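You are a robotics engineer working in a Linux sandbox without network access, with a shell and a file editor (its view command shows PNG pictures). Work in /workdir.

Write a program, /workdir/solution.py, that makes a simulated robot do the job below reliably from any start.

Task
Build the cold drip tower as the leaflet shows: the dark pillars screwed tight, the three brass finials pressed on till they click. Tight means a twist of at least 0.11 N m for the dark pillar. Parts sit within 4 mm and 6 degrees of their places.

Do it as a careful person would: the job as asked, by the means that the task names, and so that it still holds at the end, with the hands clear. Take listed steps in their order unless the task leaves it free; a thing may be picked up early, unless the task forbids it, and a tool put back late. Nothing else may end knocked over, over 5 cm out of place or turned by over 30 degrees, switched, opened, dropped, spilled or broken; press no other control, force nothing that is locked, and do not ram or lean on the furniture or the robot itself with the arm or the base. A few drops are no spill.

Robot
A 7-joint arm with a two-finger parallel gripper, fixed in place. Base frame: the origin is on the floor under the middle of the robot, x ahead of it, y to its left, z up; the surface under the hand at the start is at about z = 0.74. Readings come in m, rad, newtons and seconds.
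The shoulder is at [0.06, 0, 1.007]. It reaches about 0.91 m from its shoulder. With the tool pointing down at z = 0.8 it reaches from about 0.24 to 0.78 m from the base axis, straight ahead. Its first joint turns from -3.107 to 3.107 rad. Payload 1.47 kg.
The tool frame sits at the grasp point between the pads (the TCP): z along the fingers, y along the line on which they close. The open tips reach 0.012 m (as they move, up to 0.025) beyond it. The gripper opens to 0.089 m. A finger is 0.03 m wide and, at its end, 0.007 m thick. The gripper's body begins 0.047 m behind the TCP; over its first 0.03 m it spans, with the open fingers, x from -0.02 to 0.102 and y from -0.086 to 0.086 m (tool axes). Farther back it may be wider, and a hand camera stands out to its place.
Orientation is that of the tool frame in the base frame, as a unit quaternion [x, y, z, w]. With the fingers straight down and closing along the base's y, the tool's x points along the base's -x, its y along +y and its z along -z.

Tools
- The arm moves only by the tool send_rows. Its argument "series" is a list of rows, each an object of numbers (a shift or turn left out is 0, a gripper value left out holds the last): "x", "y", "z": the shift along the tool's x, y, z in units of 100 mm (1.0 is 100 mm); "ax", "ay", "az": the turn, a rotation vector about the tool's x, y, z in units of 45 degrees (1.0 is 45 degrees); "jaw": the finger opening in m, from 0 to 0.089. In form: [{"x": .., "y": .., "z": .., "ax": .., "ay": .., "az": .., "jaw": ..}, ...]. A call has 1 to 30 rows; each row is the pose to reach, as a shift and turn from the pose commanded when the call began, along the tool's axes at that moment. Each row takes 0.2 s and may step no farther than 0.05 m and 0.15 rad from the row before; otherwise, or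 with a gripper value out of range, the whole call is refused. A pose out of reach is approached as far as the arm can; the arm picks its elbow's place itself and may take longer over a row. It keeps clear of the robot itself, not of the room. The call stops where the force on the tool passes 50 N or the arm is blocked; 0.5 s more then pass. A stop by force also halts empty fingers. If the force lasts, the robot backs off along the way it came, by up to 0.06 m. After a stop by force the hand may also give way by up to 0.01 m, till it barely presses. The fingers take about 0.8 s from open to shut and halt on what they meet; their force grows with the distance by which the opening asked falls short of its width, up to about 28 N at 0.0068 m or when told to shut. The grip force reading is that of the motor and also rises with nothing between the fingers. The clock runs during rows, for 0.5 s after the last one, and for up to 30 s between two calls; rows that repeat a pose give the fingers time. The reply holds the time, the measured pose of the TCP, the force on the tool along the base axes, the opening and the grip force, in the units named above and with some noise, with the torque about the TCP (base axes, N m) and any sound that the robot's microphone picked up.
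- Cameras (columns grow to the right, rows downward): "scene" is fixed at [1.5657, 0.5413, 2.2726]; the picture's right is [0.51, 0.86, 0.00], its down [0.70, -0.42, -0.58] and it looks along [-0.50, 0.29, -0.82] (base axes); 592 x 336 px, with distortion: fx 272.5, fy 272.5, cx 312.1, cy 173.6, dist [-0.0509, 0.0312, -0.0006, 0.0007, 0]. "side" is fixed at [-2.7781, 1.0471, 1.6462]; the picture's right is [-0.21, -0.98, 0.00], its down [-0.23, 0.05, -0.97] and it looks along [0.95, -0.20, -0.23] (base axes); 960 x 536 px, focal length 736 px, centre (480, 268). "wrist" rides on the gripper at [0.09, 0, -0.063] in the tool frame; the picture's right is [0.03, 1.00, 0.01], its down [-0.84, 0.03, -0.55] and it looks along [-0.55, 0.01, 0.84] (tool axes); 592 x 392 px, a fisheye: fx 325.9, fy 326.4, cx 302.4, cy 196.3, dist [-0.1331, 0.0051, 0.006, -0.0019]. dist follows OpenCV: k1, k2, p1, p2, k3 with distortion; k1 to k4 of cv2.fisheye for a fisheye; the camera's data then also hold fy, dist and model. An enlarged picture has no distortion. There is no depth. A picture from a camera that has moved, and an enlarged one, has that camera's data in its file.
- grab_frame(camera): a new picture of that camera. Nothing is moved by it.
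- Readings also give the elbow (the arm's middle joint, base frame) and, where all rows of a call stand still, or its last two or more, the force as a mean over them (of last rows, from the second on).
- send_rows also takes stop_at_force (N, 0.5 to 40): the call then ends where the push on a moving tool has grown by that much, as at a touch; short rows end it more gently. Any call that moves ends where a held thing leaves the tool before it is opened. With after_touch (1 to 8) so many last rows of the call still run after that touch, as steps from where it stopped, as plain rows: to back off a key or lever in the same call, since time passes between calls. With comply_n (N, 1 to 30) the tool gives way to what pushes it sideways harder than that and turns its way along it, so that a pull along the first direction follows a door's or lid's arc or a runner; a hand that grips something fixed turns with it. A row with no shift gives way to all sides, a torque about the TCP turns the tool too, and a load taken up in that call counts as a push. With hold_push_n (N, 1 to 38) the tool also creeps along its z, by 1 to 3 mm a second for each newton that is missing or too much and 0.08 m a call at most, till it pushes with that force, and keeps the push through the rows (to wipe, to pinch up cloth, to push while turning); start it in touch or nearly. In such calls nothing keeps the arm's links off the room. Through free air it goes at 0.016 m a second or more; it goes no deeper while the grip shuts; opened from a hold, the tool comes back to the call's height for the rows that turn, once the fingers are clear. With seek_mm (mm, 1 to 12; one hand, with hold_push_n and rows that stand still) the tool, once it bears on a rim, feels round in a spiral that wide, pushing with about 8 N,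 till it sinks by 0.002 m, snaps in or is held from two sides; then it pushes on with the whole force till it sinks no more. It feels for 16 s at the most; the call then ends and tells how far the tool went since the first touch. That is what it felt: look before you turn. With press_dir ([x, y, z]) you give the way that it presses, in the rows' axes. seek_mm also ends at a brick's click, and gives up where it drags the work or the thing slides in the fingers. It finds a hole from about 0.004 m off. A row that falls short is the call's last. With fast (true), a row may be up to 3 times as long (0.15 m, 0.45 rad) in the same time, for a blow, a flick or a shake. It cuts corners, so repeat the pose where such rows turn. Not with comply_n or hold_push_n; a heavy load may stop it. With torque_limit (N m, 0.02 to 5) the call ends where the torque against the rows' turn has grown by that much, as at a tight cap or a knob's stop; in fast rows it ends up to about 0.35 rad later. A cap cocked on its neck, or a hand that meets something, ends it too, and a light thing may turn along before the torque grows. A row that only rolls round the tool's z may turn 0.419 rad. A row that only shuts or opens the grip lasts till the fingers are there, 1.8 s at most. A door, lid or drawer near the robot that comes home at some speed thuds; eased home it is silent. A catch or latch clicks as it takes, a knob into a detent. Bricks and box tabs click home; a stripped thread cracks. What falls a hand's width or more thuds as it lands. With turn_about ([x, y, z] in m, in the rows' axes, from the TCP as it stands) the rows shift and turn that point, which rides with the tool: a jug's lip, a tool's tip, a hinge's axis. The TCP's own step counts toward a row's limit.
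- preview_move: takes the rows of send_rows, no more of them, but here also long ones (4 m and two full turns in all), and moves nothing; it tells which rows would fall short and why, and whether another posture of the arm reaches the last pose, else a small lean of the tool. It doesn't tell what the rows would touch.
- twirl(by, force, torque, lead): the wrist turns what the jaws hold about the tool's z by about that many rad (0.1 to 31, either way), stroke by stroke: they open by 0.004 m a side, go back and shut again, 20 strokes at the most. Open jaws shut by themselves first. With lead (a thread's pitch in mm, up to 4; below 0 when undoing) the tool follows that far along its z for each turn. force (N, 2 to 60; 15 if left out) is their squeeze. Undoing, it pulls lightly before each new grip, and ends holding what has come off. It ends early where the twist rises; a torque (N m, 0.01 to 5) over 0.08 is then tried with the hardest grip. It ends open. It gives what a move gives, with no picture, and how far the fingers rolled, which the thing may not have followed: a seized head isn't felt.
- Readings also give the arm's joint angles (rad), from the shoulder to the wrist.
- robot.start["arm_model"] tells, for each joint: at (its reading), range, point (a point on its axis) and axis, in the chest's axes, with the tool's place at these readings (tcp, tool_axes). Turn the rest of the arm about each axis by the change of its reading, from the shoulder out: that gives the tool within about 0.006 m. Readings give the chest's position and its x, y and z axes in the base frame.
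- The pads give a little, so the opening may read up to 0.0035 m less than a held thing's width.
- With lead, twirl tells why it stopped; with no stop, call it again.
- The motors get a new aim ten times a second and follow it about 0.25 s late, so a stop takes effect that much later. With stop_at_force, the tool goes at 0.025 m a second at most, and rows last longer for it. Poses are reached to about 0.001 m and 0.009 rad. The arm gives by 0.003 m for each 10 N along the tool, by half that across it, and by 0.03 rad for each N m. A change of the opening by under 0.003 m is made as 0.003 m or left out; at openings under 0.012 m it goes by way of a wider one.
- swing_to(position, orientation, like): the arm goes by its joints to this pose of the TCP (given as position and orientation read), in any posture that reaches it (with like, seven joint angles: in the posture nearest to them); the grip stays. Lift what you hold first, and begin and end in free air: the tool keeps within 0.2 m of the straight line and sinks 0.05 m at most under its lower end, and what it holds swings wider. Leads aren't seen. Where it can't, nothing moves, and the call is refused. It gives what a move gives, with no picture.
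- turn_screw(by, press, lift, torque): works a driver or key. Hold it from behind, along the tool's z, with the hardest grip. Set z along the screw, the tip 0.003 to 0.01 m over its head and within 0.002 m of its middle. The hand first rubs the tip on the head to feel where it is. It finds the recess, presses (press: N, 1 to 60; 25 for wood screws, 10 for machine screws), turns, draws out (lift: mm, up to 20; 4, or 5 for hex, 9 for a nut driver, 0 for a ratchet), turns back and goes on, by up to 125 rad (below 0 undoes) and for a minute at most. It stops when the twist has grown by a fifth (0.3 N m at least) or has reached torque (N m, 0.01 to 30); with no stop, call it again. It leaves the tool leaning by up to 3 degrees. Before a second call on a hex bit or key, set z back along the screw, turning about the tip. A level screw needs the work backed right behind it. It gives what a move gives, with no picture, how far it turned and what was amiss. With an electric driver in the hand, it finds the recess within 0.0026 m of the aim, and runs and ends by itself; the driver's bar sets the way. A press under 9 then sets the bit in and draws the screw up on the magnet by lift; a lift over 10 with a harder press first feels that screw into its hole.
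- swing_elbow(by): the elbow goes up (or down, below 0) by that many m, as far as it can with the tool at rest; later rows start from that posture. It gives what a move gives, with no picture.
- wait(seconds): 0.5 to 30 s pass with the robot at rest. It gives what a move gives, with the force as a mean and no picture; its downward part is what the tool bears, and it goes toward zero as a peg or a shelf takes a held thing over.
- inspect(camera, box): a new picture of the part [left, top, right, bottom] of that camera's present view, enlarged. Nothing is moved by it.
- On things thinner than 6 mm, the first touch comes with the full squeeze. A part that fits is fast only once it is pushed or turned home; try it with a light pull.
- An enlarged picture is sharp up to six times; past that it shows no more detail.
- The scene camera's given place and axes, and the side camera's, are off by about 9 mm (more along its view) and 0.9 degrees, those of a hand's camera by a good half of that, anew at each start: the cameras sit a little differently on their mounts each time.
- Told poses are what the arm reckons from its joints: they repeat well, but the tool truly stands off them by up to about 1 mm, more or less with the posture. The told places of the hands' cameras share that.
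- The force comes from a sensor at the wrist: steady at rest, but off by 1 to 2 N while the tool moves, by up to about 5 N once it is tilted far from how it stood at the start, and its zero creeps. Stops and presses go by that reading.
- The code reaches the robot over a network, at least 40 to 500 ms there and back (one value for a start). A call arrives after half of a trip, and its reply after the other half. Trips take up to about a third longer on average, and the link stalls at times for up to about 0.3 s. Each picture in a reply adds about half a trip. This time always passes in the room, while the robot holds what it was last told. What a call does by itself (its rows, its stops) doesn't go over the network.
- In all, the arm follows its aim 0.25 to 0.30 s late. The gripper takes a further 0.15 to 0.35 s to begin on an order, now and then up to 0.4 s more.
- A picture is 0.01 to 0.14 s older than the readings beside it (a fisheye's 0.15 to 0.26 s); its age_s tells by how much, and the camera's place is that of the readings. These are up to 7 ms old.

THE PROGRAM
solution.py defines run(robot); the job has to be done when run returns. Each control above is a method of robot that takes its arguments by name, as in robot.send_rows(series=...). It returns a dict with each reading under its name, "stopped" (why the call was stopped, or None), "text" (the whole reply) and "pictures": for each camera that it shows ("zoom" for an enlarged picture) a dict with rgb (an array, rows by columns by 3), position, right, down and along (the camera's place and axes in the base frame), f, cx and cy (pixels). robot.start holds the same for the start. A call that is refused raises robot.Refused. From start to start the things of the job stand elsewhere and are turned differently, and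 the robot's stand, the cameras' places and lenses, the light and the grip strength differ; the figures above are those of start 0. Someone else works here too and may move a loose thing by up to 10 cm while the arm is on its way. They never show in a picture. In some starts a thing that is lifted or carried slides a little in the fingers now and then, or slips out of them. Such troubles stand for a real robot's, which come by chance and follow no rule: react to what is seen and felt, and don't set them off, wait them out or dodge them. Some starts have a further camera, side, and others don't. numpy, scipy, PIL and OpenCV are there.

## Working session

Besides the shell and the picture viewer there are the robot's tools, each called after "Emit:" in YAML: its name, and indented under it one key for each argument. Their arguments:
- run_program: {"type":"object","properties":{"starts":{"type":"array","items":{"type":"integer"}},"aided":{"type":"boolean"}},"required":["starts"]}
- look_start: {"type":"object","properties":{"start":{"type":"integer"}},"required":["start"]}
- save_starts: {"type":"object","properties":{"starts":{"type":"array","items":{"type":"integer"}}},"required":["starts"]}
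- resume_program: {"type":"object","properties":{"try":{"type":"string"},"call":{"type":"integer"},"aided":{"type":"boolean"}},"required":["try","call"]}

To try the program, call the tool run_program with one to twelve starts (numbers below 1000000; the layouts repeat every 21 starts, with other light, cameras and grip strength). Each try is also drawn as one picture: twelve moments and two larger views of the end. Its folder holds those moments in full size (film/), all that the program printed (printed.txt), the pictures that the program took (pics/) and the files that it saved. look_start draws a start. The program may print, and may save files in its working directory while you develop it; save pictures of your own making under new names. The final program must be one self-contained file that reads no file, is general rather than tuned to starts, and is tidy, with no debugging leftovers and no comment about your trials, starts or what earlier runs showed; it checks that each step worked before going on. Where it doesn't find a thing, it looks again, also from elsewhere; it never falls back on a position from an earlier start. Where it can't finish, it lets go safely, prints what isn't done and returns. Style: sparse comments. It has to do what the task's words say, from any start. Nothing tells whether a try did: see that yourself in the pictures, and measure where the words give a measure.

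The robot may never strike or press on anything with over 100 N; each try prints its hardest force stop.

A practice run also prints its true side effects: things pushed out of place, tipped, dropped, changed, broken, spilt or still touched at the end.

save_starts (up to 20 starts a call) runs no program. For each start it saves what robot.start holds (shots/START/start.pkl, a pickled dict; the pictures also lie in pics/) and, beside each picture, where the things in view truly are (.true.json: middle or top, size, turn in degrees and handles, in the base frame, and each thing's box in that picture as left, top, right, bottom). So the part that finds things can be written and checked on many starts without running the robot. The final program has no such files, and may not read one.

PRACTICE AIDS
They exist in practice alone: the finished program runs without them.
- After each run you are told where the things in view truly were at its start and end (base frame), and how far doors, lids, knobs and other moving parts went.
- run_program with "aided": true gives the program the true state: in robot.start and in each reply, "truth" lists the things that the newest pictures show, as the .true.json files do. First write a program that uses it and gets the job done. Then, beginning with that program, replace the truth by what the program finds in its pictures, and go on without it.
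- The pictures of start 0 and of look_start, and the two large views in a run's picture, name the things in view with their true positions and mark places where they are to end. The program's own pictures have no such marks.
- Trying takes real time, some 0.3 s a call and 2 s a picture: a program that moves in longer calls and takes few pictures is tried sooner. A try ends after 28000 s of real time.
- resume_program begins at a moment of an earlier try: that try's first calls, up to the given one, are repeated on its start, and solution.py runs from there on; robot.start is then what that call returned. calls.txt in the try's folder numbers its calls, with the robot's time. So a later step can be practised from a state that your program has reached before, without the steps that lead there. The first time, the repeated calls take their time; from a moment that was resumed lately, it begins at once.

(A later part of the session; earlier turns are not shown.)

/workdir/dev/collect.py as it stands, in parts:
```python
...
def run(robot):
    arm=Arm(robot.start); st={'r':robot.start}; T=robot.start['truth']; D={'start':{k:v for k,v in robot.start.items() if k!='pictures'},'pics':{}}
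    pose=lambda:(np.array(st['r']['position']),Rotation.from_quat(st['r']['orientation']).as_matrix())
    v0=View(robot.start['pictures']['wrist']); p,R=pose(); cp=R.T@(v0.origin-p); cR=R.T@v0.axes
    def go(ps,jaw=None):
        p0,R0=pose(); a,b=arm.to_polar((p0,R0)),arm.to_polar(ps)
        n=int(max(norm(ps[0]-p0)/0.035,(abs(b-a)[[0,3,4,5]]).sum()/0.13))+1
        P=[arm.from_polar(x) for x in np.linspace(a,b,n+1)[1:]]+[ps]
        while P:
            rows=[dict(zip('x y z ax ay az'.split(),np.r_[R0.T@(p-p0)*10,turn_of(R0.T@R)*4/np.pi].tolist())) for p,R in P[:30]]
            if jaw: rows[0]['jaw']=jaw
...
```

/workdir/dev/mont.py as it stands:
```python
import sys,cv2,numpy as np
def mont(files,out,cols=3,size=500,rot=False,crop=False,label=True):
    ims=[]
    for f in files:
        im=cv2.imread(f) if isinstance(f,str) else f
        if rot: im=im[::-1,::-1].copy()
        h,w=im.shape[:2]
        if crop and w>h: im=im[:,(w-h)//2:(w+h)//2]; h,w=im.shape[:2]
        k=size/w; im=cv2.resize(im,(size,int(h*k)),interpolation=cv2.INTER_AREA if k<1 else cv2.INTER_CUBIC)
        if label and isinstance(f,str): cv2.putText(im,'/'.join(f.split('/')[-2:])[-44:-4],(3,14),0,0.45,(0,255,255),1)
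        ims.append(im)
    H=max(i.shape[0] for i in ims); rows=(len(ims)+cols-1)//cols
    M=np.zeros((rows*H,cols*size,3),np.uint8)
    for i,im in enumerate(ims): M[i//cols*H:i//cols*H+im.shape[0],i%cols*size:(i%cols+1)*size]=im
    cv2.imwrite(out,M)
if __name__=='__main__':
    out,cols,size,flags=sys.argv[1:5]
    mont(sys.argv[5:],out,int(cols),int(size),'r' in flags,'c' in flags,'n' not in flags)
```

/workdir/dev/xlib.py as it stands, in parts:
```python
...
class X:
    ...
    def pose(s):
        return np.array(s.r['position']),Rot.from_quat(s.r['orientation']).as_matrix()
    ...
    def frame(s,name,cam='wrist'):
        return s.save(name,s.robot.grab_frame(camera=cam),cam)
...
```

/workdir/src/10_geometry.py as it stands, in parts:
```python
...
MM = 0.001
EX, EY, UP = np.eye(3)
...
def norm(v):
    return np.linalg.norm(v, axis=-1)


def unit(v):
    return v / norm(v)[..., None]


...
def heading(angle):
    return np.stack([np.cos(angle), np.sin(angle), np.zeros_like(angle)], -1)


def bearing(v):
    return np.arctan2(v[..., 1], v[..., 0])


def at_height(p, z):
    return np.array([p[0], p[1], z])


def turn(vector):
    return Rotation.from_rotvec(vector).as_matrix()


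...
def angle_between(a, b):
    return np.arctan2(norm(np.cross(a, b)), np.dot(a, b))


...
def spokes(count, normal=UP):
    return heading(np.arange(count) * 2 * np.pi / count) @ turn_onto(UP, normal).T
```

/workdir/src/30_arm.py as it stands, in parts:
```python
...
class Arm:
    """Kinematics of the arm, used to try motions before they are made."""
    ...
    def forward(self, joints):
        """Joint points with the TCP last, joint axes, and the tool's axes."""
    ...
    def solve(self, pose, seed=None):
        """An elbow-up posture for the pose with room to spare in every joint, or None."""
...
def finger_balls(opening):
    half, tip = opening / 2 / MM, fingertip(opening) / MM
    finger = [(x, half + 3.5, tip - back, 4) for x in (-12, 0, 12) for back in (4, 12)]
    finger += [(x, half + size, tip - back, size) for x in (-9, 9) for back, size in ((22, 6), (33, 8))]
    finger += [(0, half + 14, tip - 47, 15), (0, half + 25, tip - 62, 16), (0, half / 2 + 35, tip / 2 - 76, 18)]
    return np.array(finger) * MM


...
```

```bash
cd /workdir && cat > src/15_parts.py <<'EOF'
# ---------------------------------------------------------------- the kit
# Measures are millimetres of a kit whose base is 180 mm across; the scale is measured.

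PITCH_RADIUS = 66
THIRDS = np.arange(3) * 2 * np.pi / 3


@dataclass(eq=False)
class Kind:
    """A part that is round about its axis; heights count from its lowest point."""
    name: str
    stack: list                                  # cylinders (radius, top), from the bottom up
    rings: list                                  # edges (radius, height, degrees seen to each side)
    flanks: list = field(default_factory=list)   # outlines (radius, height, radius, height)
    holes: list = field(default_factory=list)    # edges (radius, height) of the three pillar holes
    tints: list = field(default_factory=list)    # (radius, height, 1 warm / 0 neutral / -1 blue)
    rest: float = 0                              # its height over the table in the kit
    grip: tuple = (0, 0)                         # width, and height of the fingertips

    @property
    def height(self):
        return self.stack[-1][1]

    @property
    def radius(self):
        return max(radius for radius, _ in self.stack)


BASE = Kind("tower base", [(90, 28), (43, 35)], [(90, 28, 180), (43, 35, 180), (38.5, 35, 180)],
            holes=[(4.2, 28), (7.5, 28)], tints=[(20, 28, 1), (80, 28, 1)])
DARK = Kind("dark pillar", [(4, 10), (10.5, 118), (4, 141)], [(10.5, 10, 80), (10.5, 118, 150), (3.5, 140, 180)],
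            [(10.5, 14, 10.5, 116), (4, 122, 4, 138)], tints=[(0, 60, 1), (0, 85, 1), (0, 110, 1)],
            rest=10, grip=(21, 92))
PALE = Kind("pale pillar", [(10.5, 131), (4, 151)], [(10.5, 0, 80), (10.5, 131, 150), (3.5, 150, 180)],
            [(10.5, 4, 10.5, 129), (4, 135, 4, 148)], tints=[(0, 70, 1), (0, 100, 1), (0, 125, 1)],
            rest=20, grip=(21, 105))
CARAFE = Kind("glass carafe", [(36, 50), (31, 62), (25, 70), (22.4, 92)],
              [(22.4, 70, 180), (22.4, 86, 180), (36, 1, 80)], [(36, 4, 36, 40)],
              tints=[(22.4, 78, 1), (0, 20, 0)], grip=(44.4, 73))
SHELF = Kind("round shelf", [(82, 10)], [(82, 10, 180), (20.5, 10, 180)], holes=[(4.8, 10)],
             tints=[(35, 10, 1), (74, 10, 1)], rest=15, grip=(68, 0))
TUBE = Kind("glass tube", [(19.5, 9), (28, 85)], [(28.3, 66, 180), (28.3, 76, 180)], [(28, 14, 28, 84)],
            tints=[(28.3, 71, 0), (0, 40, 0), (0, 64, 0)], grip=(56, 58))
BASKET = Kind("coffee basket", [(24, 60), (28, 70)], [(28, 70, 180), (23.6, 70, 180), (24, 1, 80)],
              [(24, 4, 24, 45)], tints=[(8, 66, 1), (36, 70, 0)], grip=(56, 50))
CUP = Kind("brass drip cup", [(12, 24), (19.5, 34), (25, 50)], [(25, 50, 180), (21, 50, 180)], [(25, 36, 25, 49)],
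           tints=[(12, 45, 1)], rest=24, grip=(50, 37))
GLOBE = Kind("glass globe", [(19.8, 16), (36, 28), (44.5, 70), (36, 84), (27.4, 103)],
             [(27.4, 85, 180), (27.4, 99, 180)], [(44.3, 46, 44.3, 54)], tints=[(27.4, 92, -1)], grip=(54.4, 87))
COVER = Kind("globe cover", [(23, 7), (29, 13), (10, 33)], [(29, 12, 180), (10, 32, 180)], [(10, 23, 10, 32)],
             tints=[(21, 13, 1), (39, 13, 0)], grip=(20, 16))
FINIAL = Kind("brass finial", [(8, 10), (9.5, 24)], [(8, 0, 80)],
              [(8, 1, 8, 9), (9.5, 14, 9.5, 16), (8.9, 18.5, 7.5, 21), (5.5, 22.8, 2, 24)],
              tints=[(0, 5, 1), (0, 17, 1), (0, -8, 0), (0, 32, 0)], grip=(19, 15))


@dataclass(eq=False)
class Part:
    kind: Kind
    size: float                # metres for each millimetre of its kind
    foot: np.ndarray
    axes: np.ndarray = field(default_factory=lambda: np.eye(3))
    score: float = 0.0

    @property
    def axis(self):
        return self.axes[:, 2]

    @property
    def middle(self):
        return self.at(self.kind.height / 2)

    @property
    def top(self):
        return self.at(self.kind.height)

    @property
    def tilt(self):
        return angle_between(self.axis, UP)

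    def at(self, height):
        return self.foot + height * self.size * self.axis

    def pillar_places(self, height):
        return self.at(height) + PITCH_RADIUS * self.size * heading(THIRDS) @ self.axes.T

    def placed(self, foot, axes=None, score=0.0):
        return Part(self.kind, self.size, foot, self.axes if axes is None else axes, score)

    def nudged(self, change):
        """Shifted and turned about its middle."""
        spin = turn(change[3:])
        return self.placed(self.middle + change[:3] + spin @ (self.foot - self.middle), spin @ self.axes)

    def carried(self, pose):
        """From the tool frame into the base frame."""
        return self.placed(pose[0] + pose[1] @ self.foot, pose[1] @ self.axes)

    def seen_from(self, pose):
        """From the base frame into the tool frame."""
        return self.placed((self.foot - pose[0]) @ pose[1], pose[1].T @ self.axes)


EOF
cat > src/20_view.py <<'EOF'
# ---------------------------------------------------------------- pictures

class View:
    """A wrist picture with its camera, corrected by the error (shift, turn) of its mount."""

    def __init__(self, picture, mount):
        self.picture = picture
        self.tones = np.log(np.asarray(picture["rgb"], np.float32) + 25)
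        self.focal = np.array([picture["f"], picture.get("fy", picture["f"])])
        self.middle = np.array([picture["cx"], picture["cy"]]) - 0.5
        self.fisheye = picture["dist"] if picture.get("model") == "fisheye" else None
        self.clear = np.ones(self.tones.shape[:2], np.float32)
        self.remount(mount)

    def remount(self, mount):
        told = np.stack([self.picture[name] for name in ("right", "down", "along")], 1)
        self.origin = self.picture["position"] + told @ mount[:3]
        self.axes = told @ turn(mount[3:])

    def project(self, points):
        local = (points - self.origin) @ self.axes
        if self.fisheye is None:
            flat = local[..., :2] / np.maximum(local[..., 2:], 1e-4)
        else:
            off = np.hypot(local[..., 0], local[..., 1]) + 1e-12
            angle = np.arctan2(off, local[..., 2])
            bent = angle * np.polyval(np.r_[self.fisheye[::-1], 1], angle ** 2)
            flat = local[..., :2] * (np.where(angle < 0.93, bent, 9) / off)[..., None]
        return flat * self.focal + self.middle

    def pixel_size(self, point):
        return norm(point - self.origin) / self.focal[0]

    def hide(self, balls):
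        """Marks what lies behind these balls (x, y, z, radius) as not to be seen."""
        balls = balls[(balls[:, :3] - self.origin) @ self.axes[:, 2] > 0.03]
        for ball in balls:
            rim = ball[:3] + ball[3] * spokes(12, unit(self.origin - ball[:3]))
            pixels = self.project(rim)
            if np.abs(pixels).max() < 2000:
                cv2.fillConvexPoly(self.clear, np.round(pixels).astype(np.int32), 0)

    def edge_field(self, blur):
        """Direction of the edges as a doubled angle, about 1 long at any clear edge."""
        smooth = cv2.GaussianBlur(self.tones, (0, 0), blur)
        across, down = (cv2.Sobel(smooth, cv2.CV_32F, *order, scale=blur / 8) for order in ((1, 0), (0, 1)))
        xx, yy, xy = (across ** 2).sum(2), (down ** 2).sum(2), (across * down).sum(2)
        weight = self.clear / (xx + yy + 0.04 ** 2)
        return np.dstack([(xx - yy) * weight, 2 * xy * weight, self.clear])

    def warmth(self):
        return np.dstack([cv2.blur(self.tones[..., 0] - self.tones[..., 2], (2, 2)), self.clear])


def lookup(image, pixels):
    return cv2.remap(image, pixels.astype(np.float32), None, cv2.INTER_LINEAR)


def outline(part, view, spacing, feet=None, holes=True):
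    """Pixels along the part's edges for each place of its foot, with the unit normals there."""
    kind, rows = part.kind, []
    circles = [(radius, height, arc, 0, 0) for radius, height, arc in kind.rings]
    if holes:
        circles += [(radius, height, 180, x, y) for radius, height in kind.holes
                    for x, y, _ in PITCH_RADIUS * heading(THIRDS)]
    for radius, height, arc, x, y in circles:
        count = int(np.sqrt(radius * 20) * np.radians(2 * arc) / spacing) + 2
        for angle in np.radians(arc) * ((np.arange(count) + 0.5) * 2 / count - 1):
            cos, sin = np.cos(angle), np.sin(angle)
            rows.append((radius * cos, radius * sin, height, -sin, cos, 0, x, y))
    for r0, z0, r1, z1 in kind.flanks:
        for radius, height in np.linspace((r0, z0), (r1, z1), int(np.hypot(r1 - r0, z1 - z0) / spacing) + 2):
            rows += [(0, side * radius, height, 0, side * (r1 - r0), z1 - z0, 0, 0) for side in (-1, 1)]
    rows = np.array(rows)
    feet = part.foot[None] if feet is None else feet
    side = unit(np.cross(part.axis, view.origin - feet) + 1e-9)
    frames = np.stack([np.cross(side, part.axis), side, np.broadcast_to(part.axis, side.shape)], 1)
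    points = feet[:, None] + part.size * (rows[:, :3] @ frames + rows[:, 6:] @ part.axes.T[:2])
    pixels = view.project(points)
    along = unit(view.project(points + 1e-4 * unit(rows[:, 3:6]) @ frames) - pixels + 1e-12)
    return pixels, along[..., ::-1] * [1, -1]


def edge_scores(part, views, feet, step, holes=False):
    """How well the part's outline lies on edges, from 0 to 1, for each place of its foot."""
    total, seen = np.zeros((2, len(feet)))
    for view in views:
        rays = unit(feet + part.middle - part.foot - view.origin)
        near = np.flatnonzero(rays @ view.axes[:, 2] > 0.7)
        if not len(near):
            continue
        edges = view.edge_field(max(0.8, 0.4 * step / np.median(view.pixel_size(feet[near]))))
        for batch in np.array_split(near, len(near) // 4000 + 1):
            pixels, normals = outline(part, view, 9 if part.kind is not FINIAL else 4, feet[batch], holes)
            found, (nx, ny) = lookup(edges, pixels), np.moveaxis(normals, 2, 0)
            total[batch] += (found[..., 0] * (nx * nx - ny * ny) + found[..., 1] * 2 * nx * ny).mean(1)
            seen[batch] += found[..., 2].mean(1)
    return total / np.maximum(seen, min(1.5, 0.5 * len(views)))


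def tint_scores(part, views, feet, neutral):
    """How well the part's colours are met, from 0 to 1, for each place of its foot."""
    total, seen = np.zeros((2, len(part.kind.tints), len(feet)))
    for view in views:
        warmth = view.warmth()
        near = np.flatnonzero(unit(feet + part.middle - part.foot - view.origin) @ view.axes[:, 2] > 0.7)
        for batch in np.array_split(near, len(near) // 20000 + 1) if len(near) else []:
            for index, (radius, height, tint) in enumerate(part.kind.tints):
                ring = part.size * (height * part.axis + radius * spokes(8 if radius else 1, part.axis))
                found = lookup(warmth, view.project(feet[batch, None] + ring))
                excess = found[..., 0] - neutral
                met = {1: excess / 0.15 - 0.6, 0: 2 - np.abs(excess) / 0.17, -1: -excess / 0.15 - 0.4}[tint]
                total[index, batch] += (np.clip(met, 0, 1) * found[..., 1]).mean(1)
                seen[index, batch] += found[..., 1].mean(1)
    return ((total + 0.02) / (seen + 0.05)).min(0)


def edge_offsets(view, pixels, normals, reach):
    """Distance in pixels along each normal to the likeliest edge, and that edge's weight."""
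    reach = max(reach, 1.5)
    step = max(0.5, reach / 12)
    offsets = np.arange(-np.ceil(reach / step) - 3, np.ceil(reach / step) + 4) * step
    line = pixels[:, None] + offsets[:, None] * normals[:, None]
    along = normals[:, None, ::-1] * [1, -1]
    tones = sum(np.exp(0.5 * lookup(view.tones, line + k * along)) for k in (-2, -1, 0, 1, 2))
    slope = norm(ndimage.gaussian_filter1d(tones, max(1, 1 / step), 1, order=1)) / step
    slope /= tones.mean((1, 2))[:, None]
    before, here, after = slope[:, 2:-4], slope[:, 3:-3], slope[:, 4:-2]
    strength = here / (here + 0.02)
    merit = strength * (here >= before) * (here > after) * np.exp(-(offsets[3:-3] / reach) ** 2)
    best = np.arange(len(pixels)), merit.argmax(1)
    fine = 0.5 * (after - before)[best] / np.maximum((2 * here - before - after)[best], 1e-9)
    clear = lookup(view.clear, line[:, 3:-3]).min(1) > 0.9
    weight = np.clip(here[best] / 0.012 - 0.4, 0, 1) * (merit[best] > 0) * clear
    return offsets[3:-3][best[1]] + np.clip(fine, -1, 1) * step, weight, clear


def refine(part, views, slack, reach=2 * MM, frame=np.eye(3)):
    """Fits the outline to the edges; slack is the doubt about its shift and turn along frame's axes."""
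    basis = np.kron(np.eye(2), frame) * slack
    state, fitted, score = np.zeros(6), part, 0.0
    for width in np.geomspace(reach, 0.6 * MM, 6):
        slopes, misses, weights, hits = [], [], [], []
        for view in views:
            (pixels,), (normals,) = outline(fitted, view, 2)
            pixel = view.pixel_size(fitted.middle)
            miss, weight, clear = edge_offsets(view, pixels, normals, width / pixel)
            moved = [outline(part.nudged(basis @ (state + step)), view, 2)[0][0] for step in 1e-3 * np.eye(6)]
            slopes.append(((np.array(moved) - pixels) * normals).sum(2).T * 1e3 * pixel)
            misses.append(miss * pixel)
            weights.append(weight / (0.5 * MM + pixel) ** 2)
            hits.append((weight * (np.abs(miss) * pixel < 0.4 * MM + 0.5 * pixel))[clear])
        slope, miss, weight = np.vstack(slopes), np.concatenate(misses), np.concatenate(weights)
        change = np.zeros(6)
        for spread in (1, 0.5, 0.3, 0.3):
            trust = weight / (1 + ((miss - slope @ change) / (spread * width)) ** 2)
            change = np.linalg.solve((slope.T * trust) @ slope + np.eye(6), (slope.T * trust) @ miss - state)
        state += change
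        fitted = part.nudged(basis @ state)
        hits = np.concatenate(hits)
        score = hits.sum() / max(len(hits), 0.3 * len(pixels))
    fitted.score = score
    return fitted


def search(guesses, views, shifts, step, neutral, count=1):
    """The best distinct places of a part among the guesses, each tried at all the shifts."""
    found = []
    for guess in guesses:
        feet = guess.foot + shifts
        tint = tint_scores(guess, views, feet, neutral)
        feet, tint = feet[tint > 0.41], tint[tint > 0.41]
        scores = edge_scores(guess, views, feet, step) * np.minimum(1, tint / 0.7)
        for _ in range(count if len(feet) else 0):
            best = scores.argmax()
            found.append(guess.placed(feet[best], score=scores[best]))
            scores[norm(feet - feet[best]) < 1.6 * guess.kind.radius * guess.size] = -1
    distinct = []
    for part in sorted(found, key=lambda part: -part.score):
        if all(norm(part.middle - other.middle) > 1.6 * part.kind.radius * part.size for other in distinct):
            distinct.append(part)
    return distinct[:count]


def disc(radius, step):
    ticks = np.arange(-int(radius / step), int(radius / step) + 1) * step
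    points = np.stack(np.meshgrid(ticks, ticks, [0.0]), -1).reshape(-1, 3)
    return points[norm(points) <= radius]


def spin_to_holes(part, views):
    """The base or a shelf, turned about its axis so that its holes lie on the dark spots."""
    angles = np.radians(np.arange(360))
    rings = np.array([PITCH_RADIUS + off for off in (-1.5, 1.5, -8, 8)])[:, None, None] * heading(angles)
    points = part.at(part.kind.holes[0][1]) + part.size * rings @ part.axes.T
    darkness = np.zeros(360)
    for view in views:
        pixels = view.project(points)
        red = lookup(view.tones, pixels)[..., 0]
        darkness += (red[2:].min(0) - red[:2].mean(0)) * (lookup(view.clear, pixels).min(0) > 0.9)
    darkness = ndimage.gaussian_filter1d(darkness.reshape(3, 120).sum(0), 2, mode="wrap")
    return part.placed(part.foot, part.axes @ turn(angles[darkness.argmax()] * UP))


EOF
cat > dev/off.py <<'EOF'
import pickle,glob,sys,time,json,os
sys.path.insert(0,'/workdir/dev')
for f in sorted(glob.glob('/workdir/src/*.py')): exec(compile(open(f).read(),f,'exec'))
from mont import mont
np.set_printoptions(suppress=True,linewidth=200)
def load(path):
    D=pickle.load(open(path,'rb'))
    for p in D['pics'].values(): p['rgb']=cv2.imdecode(p['rgb'],1)
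    return D
def mkview(p,mount=np.zeros(6)):
    v=View(p,mount); b=finger_balls(p['jaw']); b=np.vstack([b,b*[1,-1,1,1]]); b[:,:3]=p['pose'][0]+b[:,:3]@p['pose'][1].T; b[:,3]+=0.003; v.hide(b); v.joints=np.array(p['q']); return v
def draw(v,parts,k=1):
    im=np.asarray(v.picture['rgb'])[...,::-1].copy(); im[v.clear<0.5]//=2; im[v.clear<0.5,0]+=60
    im=cv2.resize(im,None,fx=k,fy=k,interpolation=cv2.INTER_CUBIC)
    for p in parts:
        px=(outline(p,v,3)[0][0]+0.5)*k-0.5
        for u in px:
            if abs(u).max()<5000: cv2.circle(im,tuple(int(x) for x in np.round(u*8)),6,(255,0,255),-1,cv2.LINE_AA,3)
    return im
KINDS={k.name:k for k in [BASE,DARK,PALE,CARAFE,SHELF,TUBE,BASKET,CUP,GLOBE,COVER,FINIAL]}
EOF
cat > dev/t_cal.py <<'EOF'
exec(open('/workdir/dev/off.py').read())
INSERT=Kind('insert',[(7.5,0)],[(4.2,0,180),(7.5,0,180)])
out={}
for path in sorted(glob.glob('/workdir/runs/011_*/data.pkl')):
    D=load(path); T=D['start']['truth']; arm=Arm(D['start']); t0=time.time()
    sv=[mkview(p) for n,p in D['pics'].items() if n.startswith('sv')]
    g=disc(0.72,0.005); g=g[(norm(g)>0.28)&(abs(bearing(g)-0.2)<1.5)]
    w=[v.warmth()[150:300,200:400,0] for v in sv]; neutral=np.percentile(w,25)
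    b=search([Part(BASE,s*MM,at_height(arm.shoulder,0.74)) for s in (0.91,0.97,1.03,1.09)],sv,g,0.008,neutral,2)
    print(path[-18:-9],'base',np.round((b[0].foot-T[0]['centre'])[:2]*1e3),b[0].size*180,T[0]['size'][0],np.round([x.score for x in b],2),round(neutral,2),round(time.time()-t0,1))
    base=b[0]; cal=[mkview(p) for n,p in D['pics'].items() if n.startswith('cal')]; obs=[]; sc=[]
    for v in cal:
        c=search([Part(BASE,base.size*k,base.foot) for k in np.arange(0.93,1.08,0.02)],[v],disc(0.026,0.002),0.003,neutral)[0]
        c=refine(c,[v],[0.005,0.005,0.01,0.01,0.01,0],0.003); c=refine(spin_to_holes(c,[v]),[v],[0.003,0.003,0.005,0.01,0.01,0.03])
        hs=[refine(Part(INSERT,c.size,h,c.axes),[v],[0.002,0.002,0,0,0,0],0.001) for h in c.pillar_places(28)]
        obs.append(v.project(np.array([h.foot for h in hs]))); sc.append((c.score,min(h.score for h in hs)))
    def res(x):
        H=x[6:9]+x[9]*heading(x[10]+THIRDS); out=[]
        for v,o in zip(cal,obs):
            v.remount(x[:6]); P0,_,R0=arm.forward(v.joints); P1,_,R1=arm.forward(v.joints+x[11:18]); Dm=R1@R0.T
            v.origin=P1[-1]+Dm@(v.origin-P0[-1]); v.axes=Dm@v.axes; u=v.project(H)
            out.append(min((np.roll(o,k,0)-u for k in range(3)),key=lambda e:(e**2).sum())*v.pixel_size(x[6:9])*1e3)
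        return np.r_[np.ravel(out),x[11:18]/0.0012*0.15]
    s=least_squares(res,np.r_[np.zeros(6),c.at(28),66*c.size,bearing(c.axes[:,0]),np.zeros(7)],x_scale=0.01)
    x=s.x; size=x[9]/66; sd=np.sqrt(np.diag(np.linalg.inv(s.jac.T@s.jac)))*0.15
    print('   ',len(cal),np.round(np.min(sc,0),2),'mount',np.round(x[:6]*1e3,1),'dq',np.round(x[11:]*1e3,1),'rms',round(np.sqrt(np.mean(s.fun**2)),2),'err',np.round((x[6:8]-T[0]['centre'][:2])*1e3,1),round((x[8]-28*size-T[0]['foot_top_z'][0])*1e3,1),round((size*180-T[0]['size'][0])*1e3,1),'sd',np.round(sd[[0,1,2,8,9]]*1e3,2))
    out[path]=x
pickle.dump(out,open('/tmp/cal.pkl','wb'))
EOF
python3 dev/t_cal.py
```

```text
1_start13 base [2. 0.] 0.1962 0.194 [0.81 0.3 ] 0.16 1.9
    8 [0.67 0.32] mount [-0.9  4.1  0.4  6.2  7.2 -2.5] dq [ 0.  -1.3  0.2  4.9  1.1  3.8 -0. ] rms 1.01 err [-4.8  0.2] 3.5 -5.5 sd [0.26 0.44 0.2  0.49 0.06]
1_start18 base [-6. -2.] 0.1638 0.167 [0.8  0.34] 0.06 2.0
    8 [0.67 0.42] mount [  2.9  -2.1  -1.1   0.2 -16.1  -2.2] dq [-0.   1.5  3.1  1.  -6.4  3.1  0.3] rms 0.82 err [-1.8  0. ] -1.1 -3.3 sd [0.28 0.47 0.21 0.54 0.06]
11_start2 base [-3. -2.] 0.1854 0.184 [0.79 0.29] 0.26 1.5
    8 [0.63 0.35] mount [-2.3  2.4  5.5  7.3 -4.4 -5.4] dq [-0.  -0.7  1.5  6.1 -4.  -2.5  0.1] rms 0.84 err [-1.1 -1.7] -0.1 -4.3 sd [0.25 0.47 0.21 0.43 0.08]
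1_start20 base [14. -6.] 0.1638 0.172 [0.52 0.25] 0.16 1.5
    8 [0.64 0.32] mount [-8.8  8.1  1.4  3.1 -3.7  5.7] dq [-0.  -1.5  4.8 -0.   4.   3.2  0. ] rms 0.93 err [-3.1  1.8] 2.2 -4.9 sd [0.27 0.41 0.21 0.51 0.05]
1_start25 base [-11.  -1.] 0.1854 0.188 [0.81 0.33] 0.01 2.6
    8 [0.66 0.37] mount [-2.6 -0.7  0.6 25.4 -4.3  1.8] dq [-0.  -0.6  9.3  3.3 -1.4  2.7 -0.1] rms 0.88 err [-1.2  5.2] 3.2 -5.8 sd [0.26 0.45 0.22 0.51 0.06]
1_start29 base [-3.  9.] 0.17459999999999998 0.185 [0.7  0.32] 0.16 1.7
    8 [0.59 0.4 ] mount [ 2.3  2.6 -6.6  8.9 10.3 -4.7] dq [ 0.  -3.6  4.8 -1.1  0.3  6.3 -0. ] rms 0.96 err [-3.   2.2] 3.4 -3.9 sd [0.27 0.43 0.22 0.52 0.06]
11_start3 base [ 9. -5.] 0.1962 0.194 [0.7  0.37] 0.15 1.7
    8 [0.57 0.41] mount [-4.6  7.3  9.7  5.6 -6.8  7.1] dq [ 0.  -0.3  8.9  1.9 -4.3  3.9  0.2] rms 0.79 err [-4.2  2.2] 1.7 -2.6 sd [0.25 0.43 0.21 0.44 0.05]
1_start30 base [-4.  0.] 0.1638 0.167 [0.59 0.29] 0.18 1.5
    8 [0.55 0.37] mount [-5.9  2.3 -8.3  4.9  9.5 -9.3] dq [-0.   4.2  3.2 -1.   3.7 -4.9 -0.1] rms 0.79 err [2. 3.] -2.7 -1.4 sd [0.3  0.44 0.23 0.49 0.05]
1_start35 base [ 4. -0.] 0.1854 0.189 [0.78 0.36] 0.15 1.8
    8 [0.63 0.28] mount [ 0.5 -0.6  7.7 -6.4 -3.7 -1.2] dq [-0.   4.2  6.8 -4.3  1.3 -2.6  0. ] rms 0.94 err [3.8 2.6] -2.9 -0.6 sd [0.26 0.42 0.21 0.5  0.07]
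11_start6 base [ 4. -2.] 0.17459999999999998 0.167 [0.74 0.38] 0.12 1.9
    8 [0.64 0.39] mount [  0.8  -1.5   7.5   3.2 -11.9 -10.8] dq [ 0.   2.8  3.2 -1.5 -1.9  1.1 -0.1] rms 0.97 err [-2.3 -0.1] -0.2 -5.7 sd [0.28 0.44 0.22 0.5  0.05]
11_start7 base [2. 4.] 0.1638 0.172 [0.61 0.28] 0.1 2.2
    8 [0.68 0.37] mount [ -0.6   5.4  -4.3   5.6   9.7 -10.3] dq [0.  4.9 4.2 2.9 0.6 2.1 0. ] rms 1.03 err [-2.4  3.8] 1.4 -5.9 sd [0.28 0.46 0.21 0.51 0.06]
```

```bash
cd /workdir && ls -la . src dev runs | head -100 && cat src/10_geometry.py src/15_parts.py
```

```text
.:
total 80
drwxr-xr-x  8 agent agent  4096 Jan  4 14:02 .
drwxr-xr-x 22 root  root   4096 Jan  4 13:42 ..
-rw-r--r--  1 agent agent 33953 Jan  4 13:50 all_truth.txt
drwxr-xr-x  2 agent agent  4096 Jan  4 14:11 dev
drwxr-xr-x  2 agent agent  4096 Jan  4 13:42 pics
drwxr-xr-x 24 agent agent  4096 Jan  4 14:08 runs
drwxr-xr-x 42 agent agent  4096 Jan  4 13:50 shots
-rw-r--r--  1 agent agent 11457 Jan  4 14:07 solution.py
drwxr-xr-x  2 agent agent  4096 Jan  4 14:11 src
drwxr-xr-x  3 agent agent  4096 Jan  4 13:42 start0

dev:
total 40
drwxr-xr-x 2 agent agent 4096 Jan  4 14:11 .
drwxr-xr-x 8 agent agent 4096 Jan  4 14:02 ..
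-rw-r--r-- 1 agent agent 2817 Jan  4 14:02 ba.py
-rw-r--r-- 1 agent agent 3349 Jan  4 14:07 collect.py
-rw-r--r-- 1 agent agent  952 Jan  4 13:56 mont.py
-rw-r--r-- 1 agent agent 1072 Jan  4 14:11 off.py
-rw-r--r-- 1 agent agent 1249 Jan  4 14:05 prof.py
-rw-r--r-- 1 agent agent 2399 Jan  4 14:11 t_cal.py
-rw-r--r-- 1 agent agent  481 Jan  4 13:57 truth.py
-rw-r--r-- 1 agent agent 3621 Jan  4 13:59 xlib.py

runs:
total 96
drwxr-xr-x 24 agent agent 4096 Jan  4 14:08 .
drwxr-xr-x  8 agent agent 4096 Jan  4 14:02 ..
drwxr-xr-x  3 agent agent 4096 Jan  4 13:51 003_start1
drwxr-xr-x  4 agent agent 4096 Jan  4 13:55 004_start1
drwxr-xr-x  4 agent agent 4096 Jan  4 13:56 005_start1
drwxr-xr-x  4 agent agent 4096 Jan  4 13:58 006_start0
drwxr-xr-x  4 agent agent 4096 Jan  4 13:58 006_start1
drwxr-xr-x  4 agent agent 4096 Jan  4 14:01 007_start1
drwxr-xr-x  4 agent agent 4096 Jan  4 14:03 008_start1
drwxr-xr-x  4 agent agent 4096 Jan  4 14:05 009_start3
drwxr-xr-x  4 agent agent 4096 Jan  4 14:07 010_start2
drwxr-xr-x  4 agent agent 4096 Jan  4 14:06 010_start3
drwxr-xr-x  4 agent agent 4096 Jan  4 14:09 011_start13
drwxr-xr-x  4 agent agent 4096 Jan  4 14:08 011_start16
drwxr-xr-x  4 agent agent 4096 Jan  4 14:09 011_start18
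drwxr-xr-x  4 agent agent 4096 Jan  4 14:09 011_start2
drwxr-xr-x  4 agent agent 4096 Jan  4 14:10 011_start20
drwxr-xr-x  4 agent agent 4096 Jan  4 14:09 011_start25
drwxr-xr-x  4 agent agent 4096 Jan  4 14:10 011_start29
drwxr-xr-x  4 agent agent 4096 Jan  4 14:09 011_start3
drwxr-xr-x  4 agent agent 4096 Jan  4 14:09 011_start30
drwxr-xr-x  4 agent agent 4096 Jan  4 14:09 011_start35
drwxr-xr-x  4 agent agent 4096 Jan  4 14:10 011_start6
drwxr-xr-x  4 agent agent 4096 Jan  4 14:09 011_start7

src:
total 40
drwxr-xr-x 2 agent agent  4096 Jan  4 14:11 .
drwxr-xr-x 8 agent agent  4096 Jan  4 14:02 ..
-rw-r--r-- 1 agent agent  1640 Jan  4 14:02 10_geometry.py
-rw-r--r-- 1 agent agent  4819 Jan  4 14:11 15_parts.py
-rw-r--r-- 1 agent agent 10918 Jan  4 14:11 20_view.py
-rw-r--r-- 1 agent agent  4364 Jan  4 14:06 30_arm.py
"""Builds the cold drip tower, guided by the wrist camera and the force sensor."""
import itertools
from dataclasses import dataclass, field

import cv2
import numpy as np
from scipy import ndimage
from scipy.optimize import least_squares, minimize
from scipy.spatial.transform import Rotation

MM = 0.001
EX, EY, UP = np.eye(3)


class Trouble(Exception):
    """A step did not work out."""


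# ---------------------------------------------------------------- geometry

def norm(v):
    return np.linalg.norm(v, axis=-1)


def unit(v):
    return v / norm(v)[..., None]


def wrap(angle, period=2 * np.pi):
    return (angle + period / 2) % period - period / 2


def heading(angle):
    return np.stack([np.cos(angle), np.sin(angle), np.zeros_like(angle)], -1)


def bearing(v):
    return np.arctan2(v[..., 1], v[..., 0])


def at_height(p, z):
    return np.array([p[0], p[1], z])


def turn(vector):
    return Rotation.from_rotvec(vector).as_matrix()


def turn_of(matrix):
    return Rotation.from_matrix(matrix).as_rotvec()


def angle_between(a, b):
    return np.arctan2(norm(np.cross(a, b)), np.dot(a, b))


def turn_onto(a, b):
    axis = np.cross(a, b)
    return turn(axis / (norm(axis) + 1e-12) * angle_between(a, b))


def tool_axes(azimuth, lean=0.0):
    """Fingers down and leaning towards azimuth, the side on which the camera sits."""
    out = heading(azimuth)
    z = np.sin(lean) * out - np.cos(lean) * UP
    x = np.cos(lean) * out + np.sin(lean) * UP
    return np.stack([x, np.cross(z, x), z], 1)


def spokes(count, normal=UP):
    return heading(np.arange(count) * 2 * np.pi / count) @ turn_onto(UP, normal).T


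# ---------------------------------------------------------------- the kit
# Measures are millimetres of a kit whose base is 180 mm across; the scale is measured.

PITCH_RADIUS = 66
THIRDS = np.arange(3) * 2 * np.pi / 3


@dataclass(eq=False)
class Kind:
    """A part that is round about its axis; heights count from its lowest point."""
    name: str
    stack: list                                  # cylinders (radius, top), from the bottom up
    rings: list                                  # edges (radius, height, degrees seen to each side)
    flanks: list = field(default_factory=list)   # outlines (radius, height, radius, height)
    holes: list = field(default_factory=list)    # edges (radius, height) of the three pillar holes
    tints: list = field(default_factory=list)    # (radius, height, 1 warm / 0 neutral / -1 blue)
    rest: float = 0                              # its height over the table in the kit
    grip: tuple = (0, 0)                         # width, and height of the fingertips

    @property
    def height(self):
        return self.stack[-1][1]

    @property
    def radius(self):
        return max(radius for radius, _ in self.stack)


BASE = Kind("tower base", [(90, 28), (43, 35)], [(90, 28, 180), (43, 35, 180), (38.5, 35, 180)],
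            holes=[(4.2, 28), (7.5, 28)], tints=[(20, 28, 1), (80, 28, 1)])
DARK = Kind("dark pillar", [(4, 10), (10.5, 118), (4, 141)], [(10.5, 10, 80), (10.5, 118, 150), (3.5, 140, 180)],
            [(10.5, 14, 10.5, 116), (4, 122, 4, 138)], tints=[(0, 60, 1), (0, 85, 1), (0, 110, 1)],
            rest=10, grip=(21, 92))
PALE = Kind("pale pillar", [(10.5, 131), (4, 151)], [(10.5, 0, 80), (10.5, 131, 150), (3.5, 150, 180)],
            [(10.5, 4, 10.5, 129), (4, 135, 4, 148)], tints=[(0, 70, 1), (0, 100, 1), (0, 125, 1)],
            rest=20, grip=(21, 105))
CARAFE = Kind("glass carafe", [(36, 50), (31, 62), (25, 70), (22.4, 92)],
              [(22.4, 70, 180), (22.4, 86, 180), (36, 1, 80)], [(36, 4, 36, 40)],
              tints=[(22.4, 78, 1), (0, 20, 0)], grip=(44.4, 73))
SHELF = Kind("round shelf", [(82, 10)], [(82, 10, 180), (20.5, 10, 180)], holes=[(4.8, 10)],
             tints=[(35, 10, 1), (74, 10, 1)], rest=15, grip=(68, 0))
TUBE = Kind("glass tube", [(19.5, 9), (28, 85)], [(28.3, 66, 180), (28.3, 76, 180)], [(28, 14, 28, 84)],
            tints=[(28.3, 71, 0), (0, 40, 0), (0, 64, 0)], grip=(56, 58))
BASKET = Kind("coffee basket", [(24, 60), (28, 70)], [(28, 70, 180), (23.6, 70, 180), (24, 1, 80)],
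              [(24, 4, 24, 45)], tints=[(8, 66, 1), (36, 70, 0)], grip=(56, 50))
CUP = Kind("brass drip cup", [(12, 24), (19.5, 34), (25, 50)], [(25, 50, 180), (21, 50, 180)], [(25, 36, 25, 49)],
           tints=[(12, 45, 1)], rest=24, grip=(50, 37))
GLOBE = Kind("glass globe", [(19.8, 16), (36, 28), (44.5, 70), (36, 84), (27.4, 103)],
             [(27.4, 85, 180), (27.4, 99, 180)], [(44.3, 46, 44.3, 54)], tints=[(27.4, 92, -1)], grip=(54.4, 87))
COVER = Kind("globe cover", [(23, 7), (29, 13), (10, 33)], [(29, 12, 180), (10, 32, 180)], [(10, 23, 10, 32)],
             tints=[(21, 13, 1), (39, 13, 0)], grip=(20, 16))
FINIAL = Kind("brass finial", [(8, 10), (9.5, 24)], [(8, 0, 80)],
              [(8, 1, 8, 9), (9.5, 14, 9.5, 16), (8.9, 18.5, 7.5, 21), (5.5, 22.8, 2, 24)],
              tints=[(0, 5, 1), (0, 17, 1), (0, -8, 0), (0, 32, 0)], grip=(19, 15))


@dataclass(eq=False)
class Part:
    kind: Kind
    size: float                # metres for each millimetre of its kind
    foot: np.ndarray
    axes: np.ndarray = field(default_factory=lambda: np.eye(3))
    score: float = 0.0

    @property
    def axis(self):
        return self.axes[:, 2]

    @property
    def middle(self):
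        return self.at(self.kind.height / 2)

    @property
    def top(self):
        return self.at(self.kind.height)

    @property
    def tilt(self):
        return angle_between(self.axis, UP)

    def at(self, height):
        return self.foot + height * self.size * self.axis

    def pillar_places(self, height):
        return self.at(height) + PITCH_RADIUS * self.size * heading(THIRDS) @ self.axes.T

    def placed(self, foot, axes=None, score=0.0):
        return Part(self.kind, self.size, foot, self.axes if axes is None else axes, score)

    def nudged(self, change):
        """Shifted and turned about its middle."""
        spin = turn(change[3:])
        return self.placed(self.middle + change[:3] + spin @ (self.foot - self.middle), spin @ self.axes)

    def carried(self, pose):
        """From the tool frame into the base frame."""
        return self.placed(pose[0] + pose[1] @ self.foot, pose[1] @ self.axes)

    def seen_from(self, pose):
        """From the base frame into the tool frame."""
        return self.placed((self.foot - pose[0]) @ pose[1], pose[1].T @ self.axes)
```

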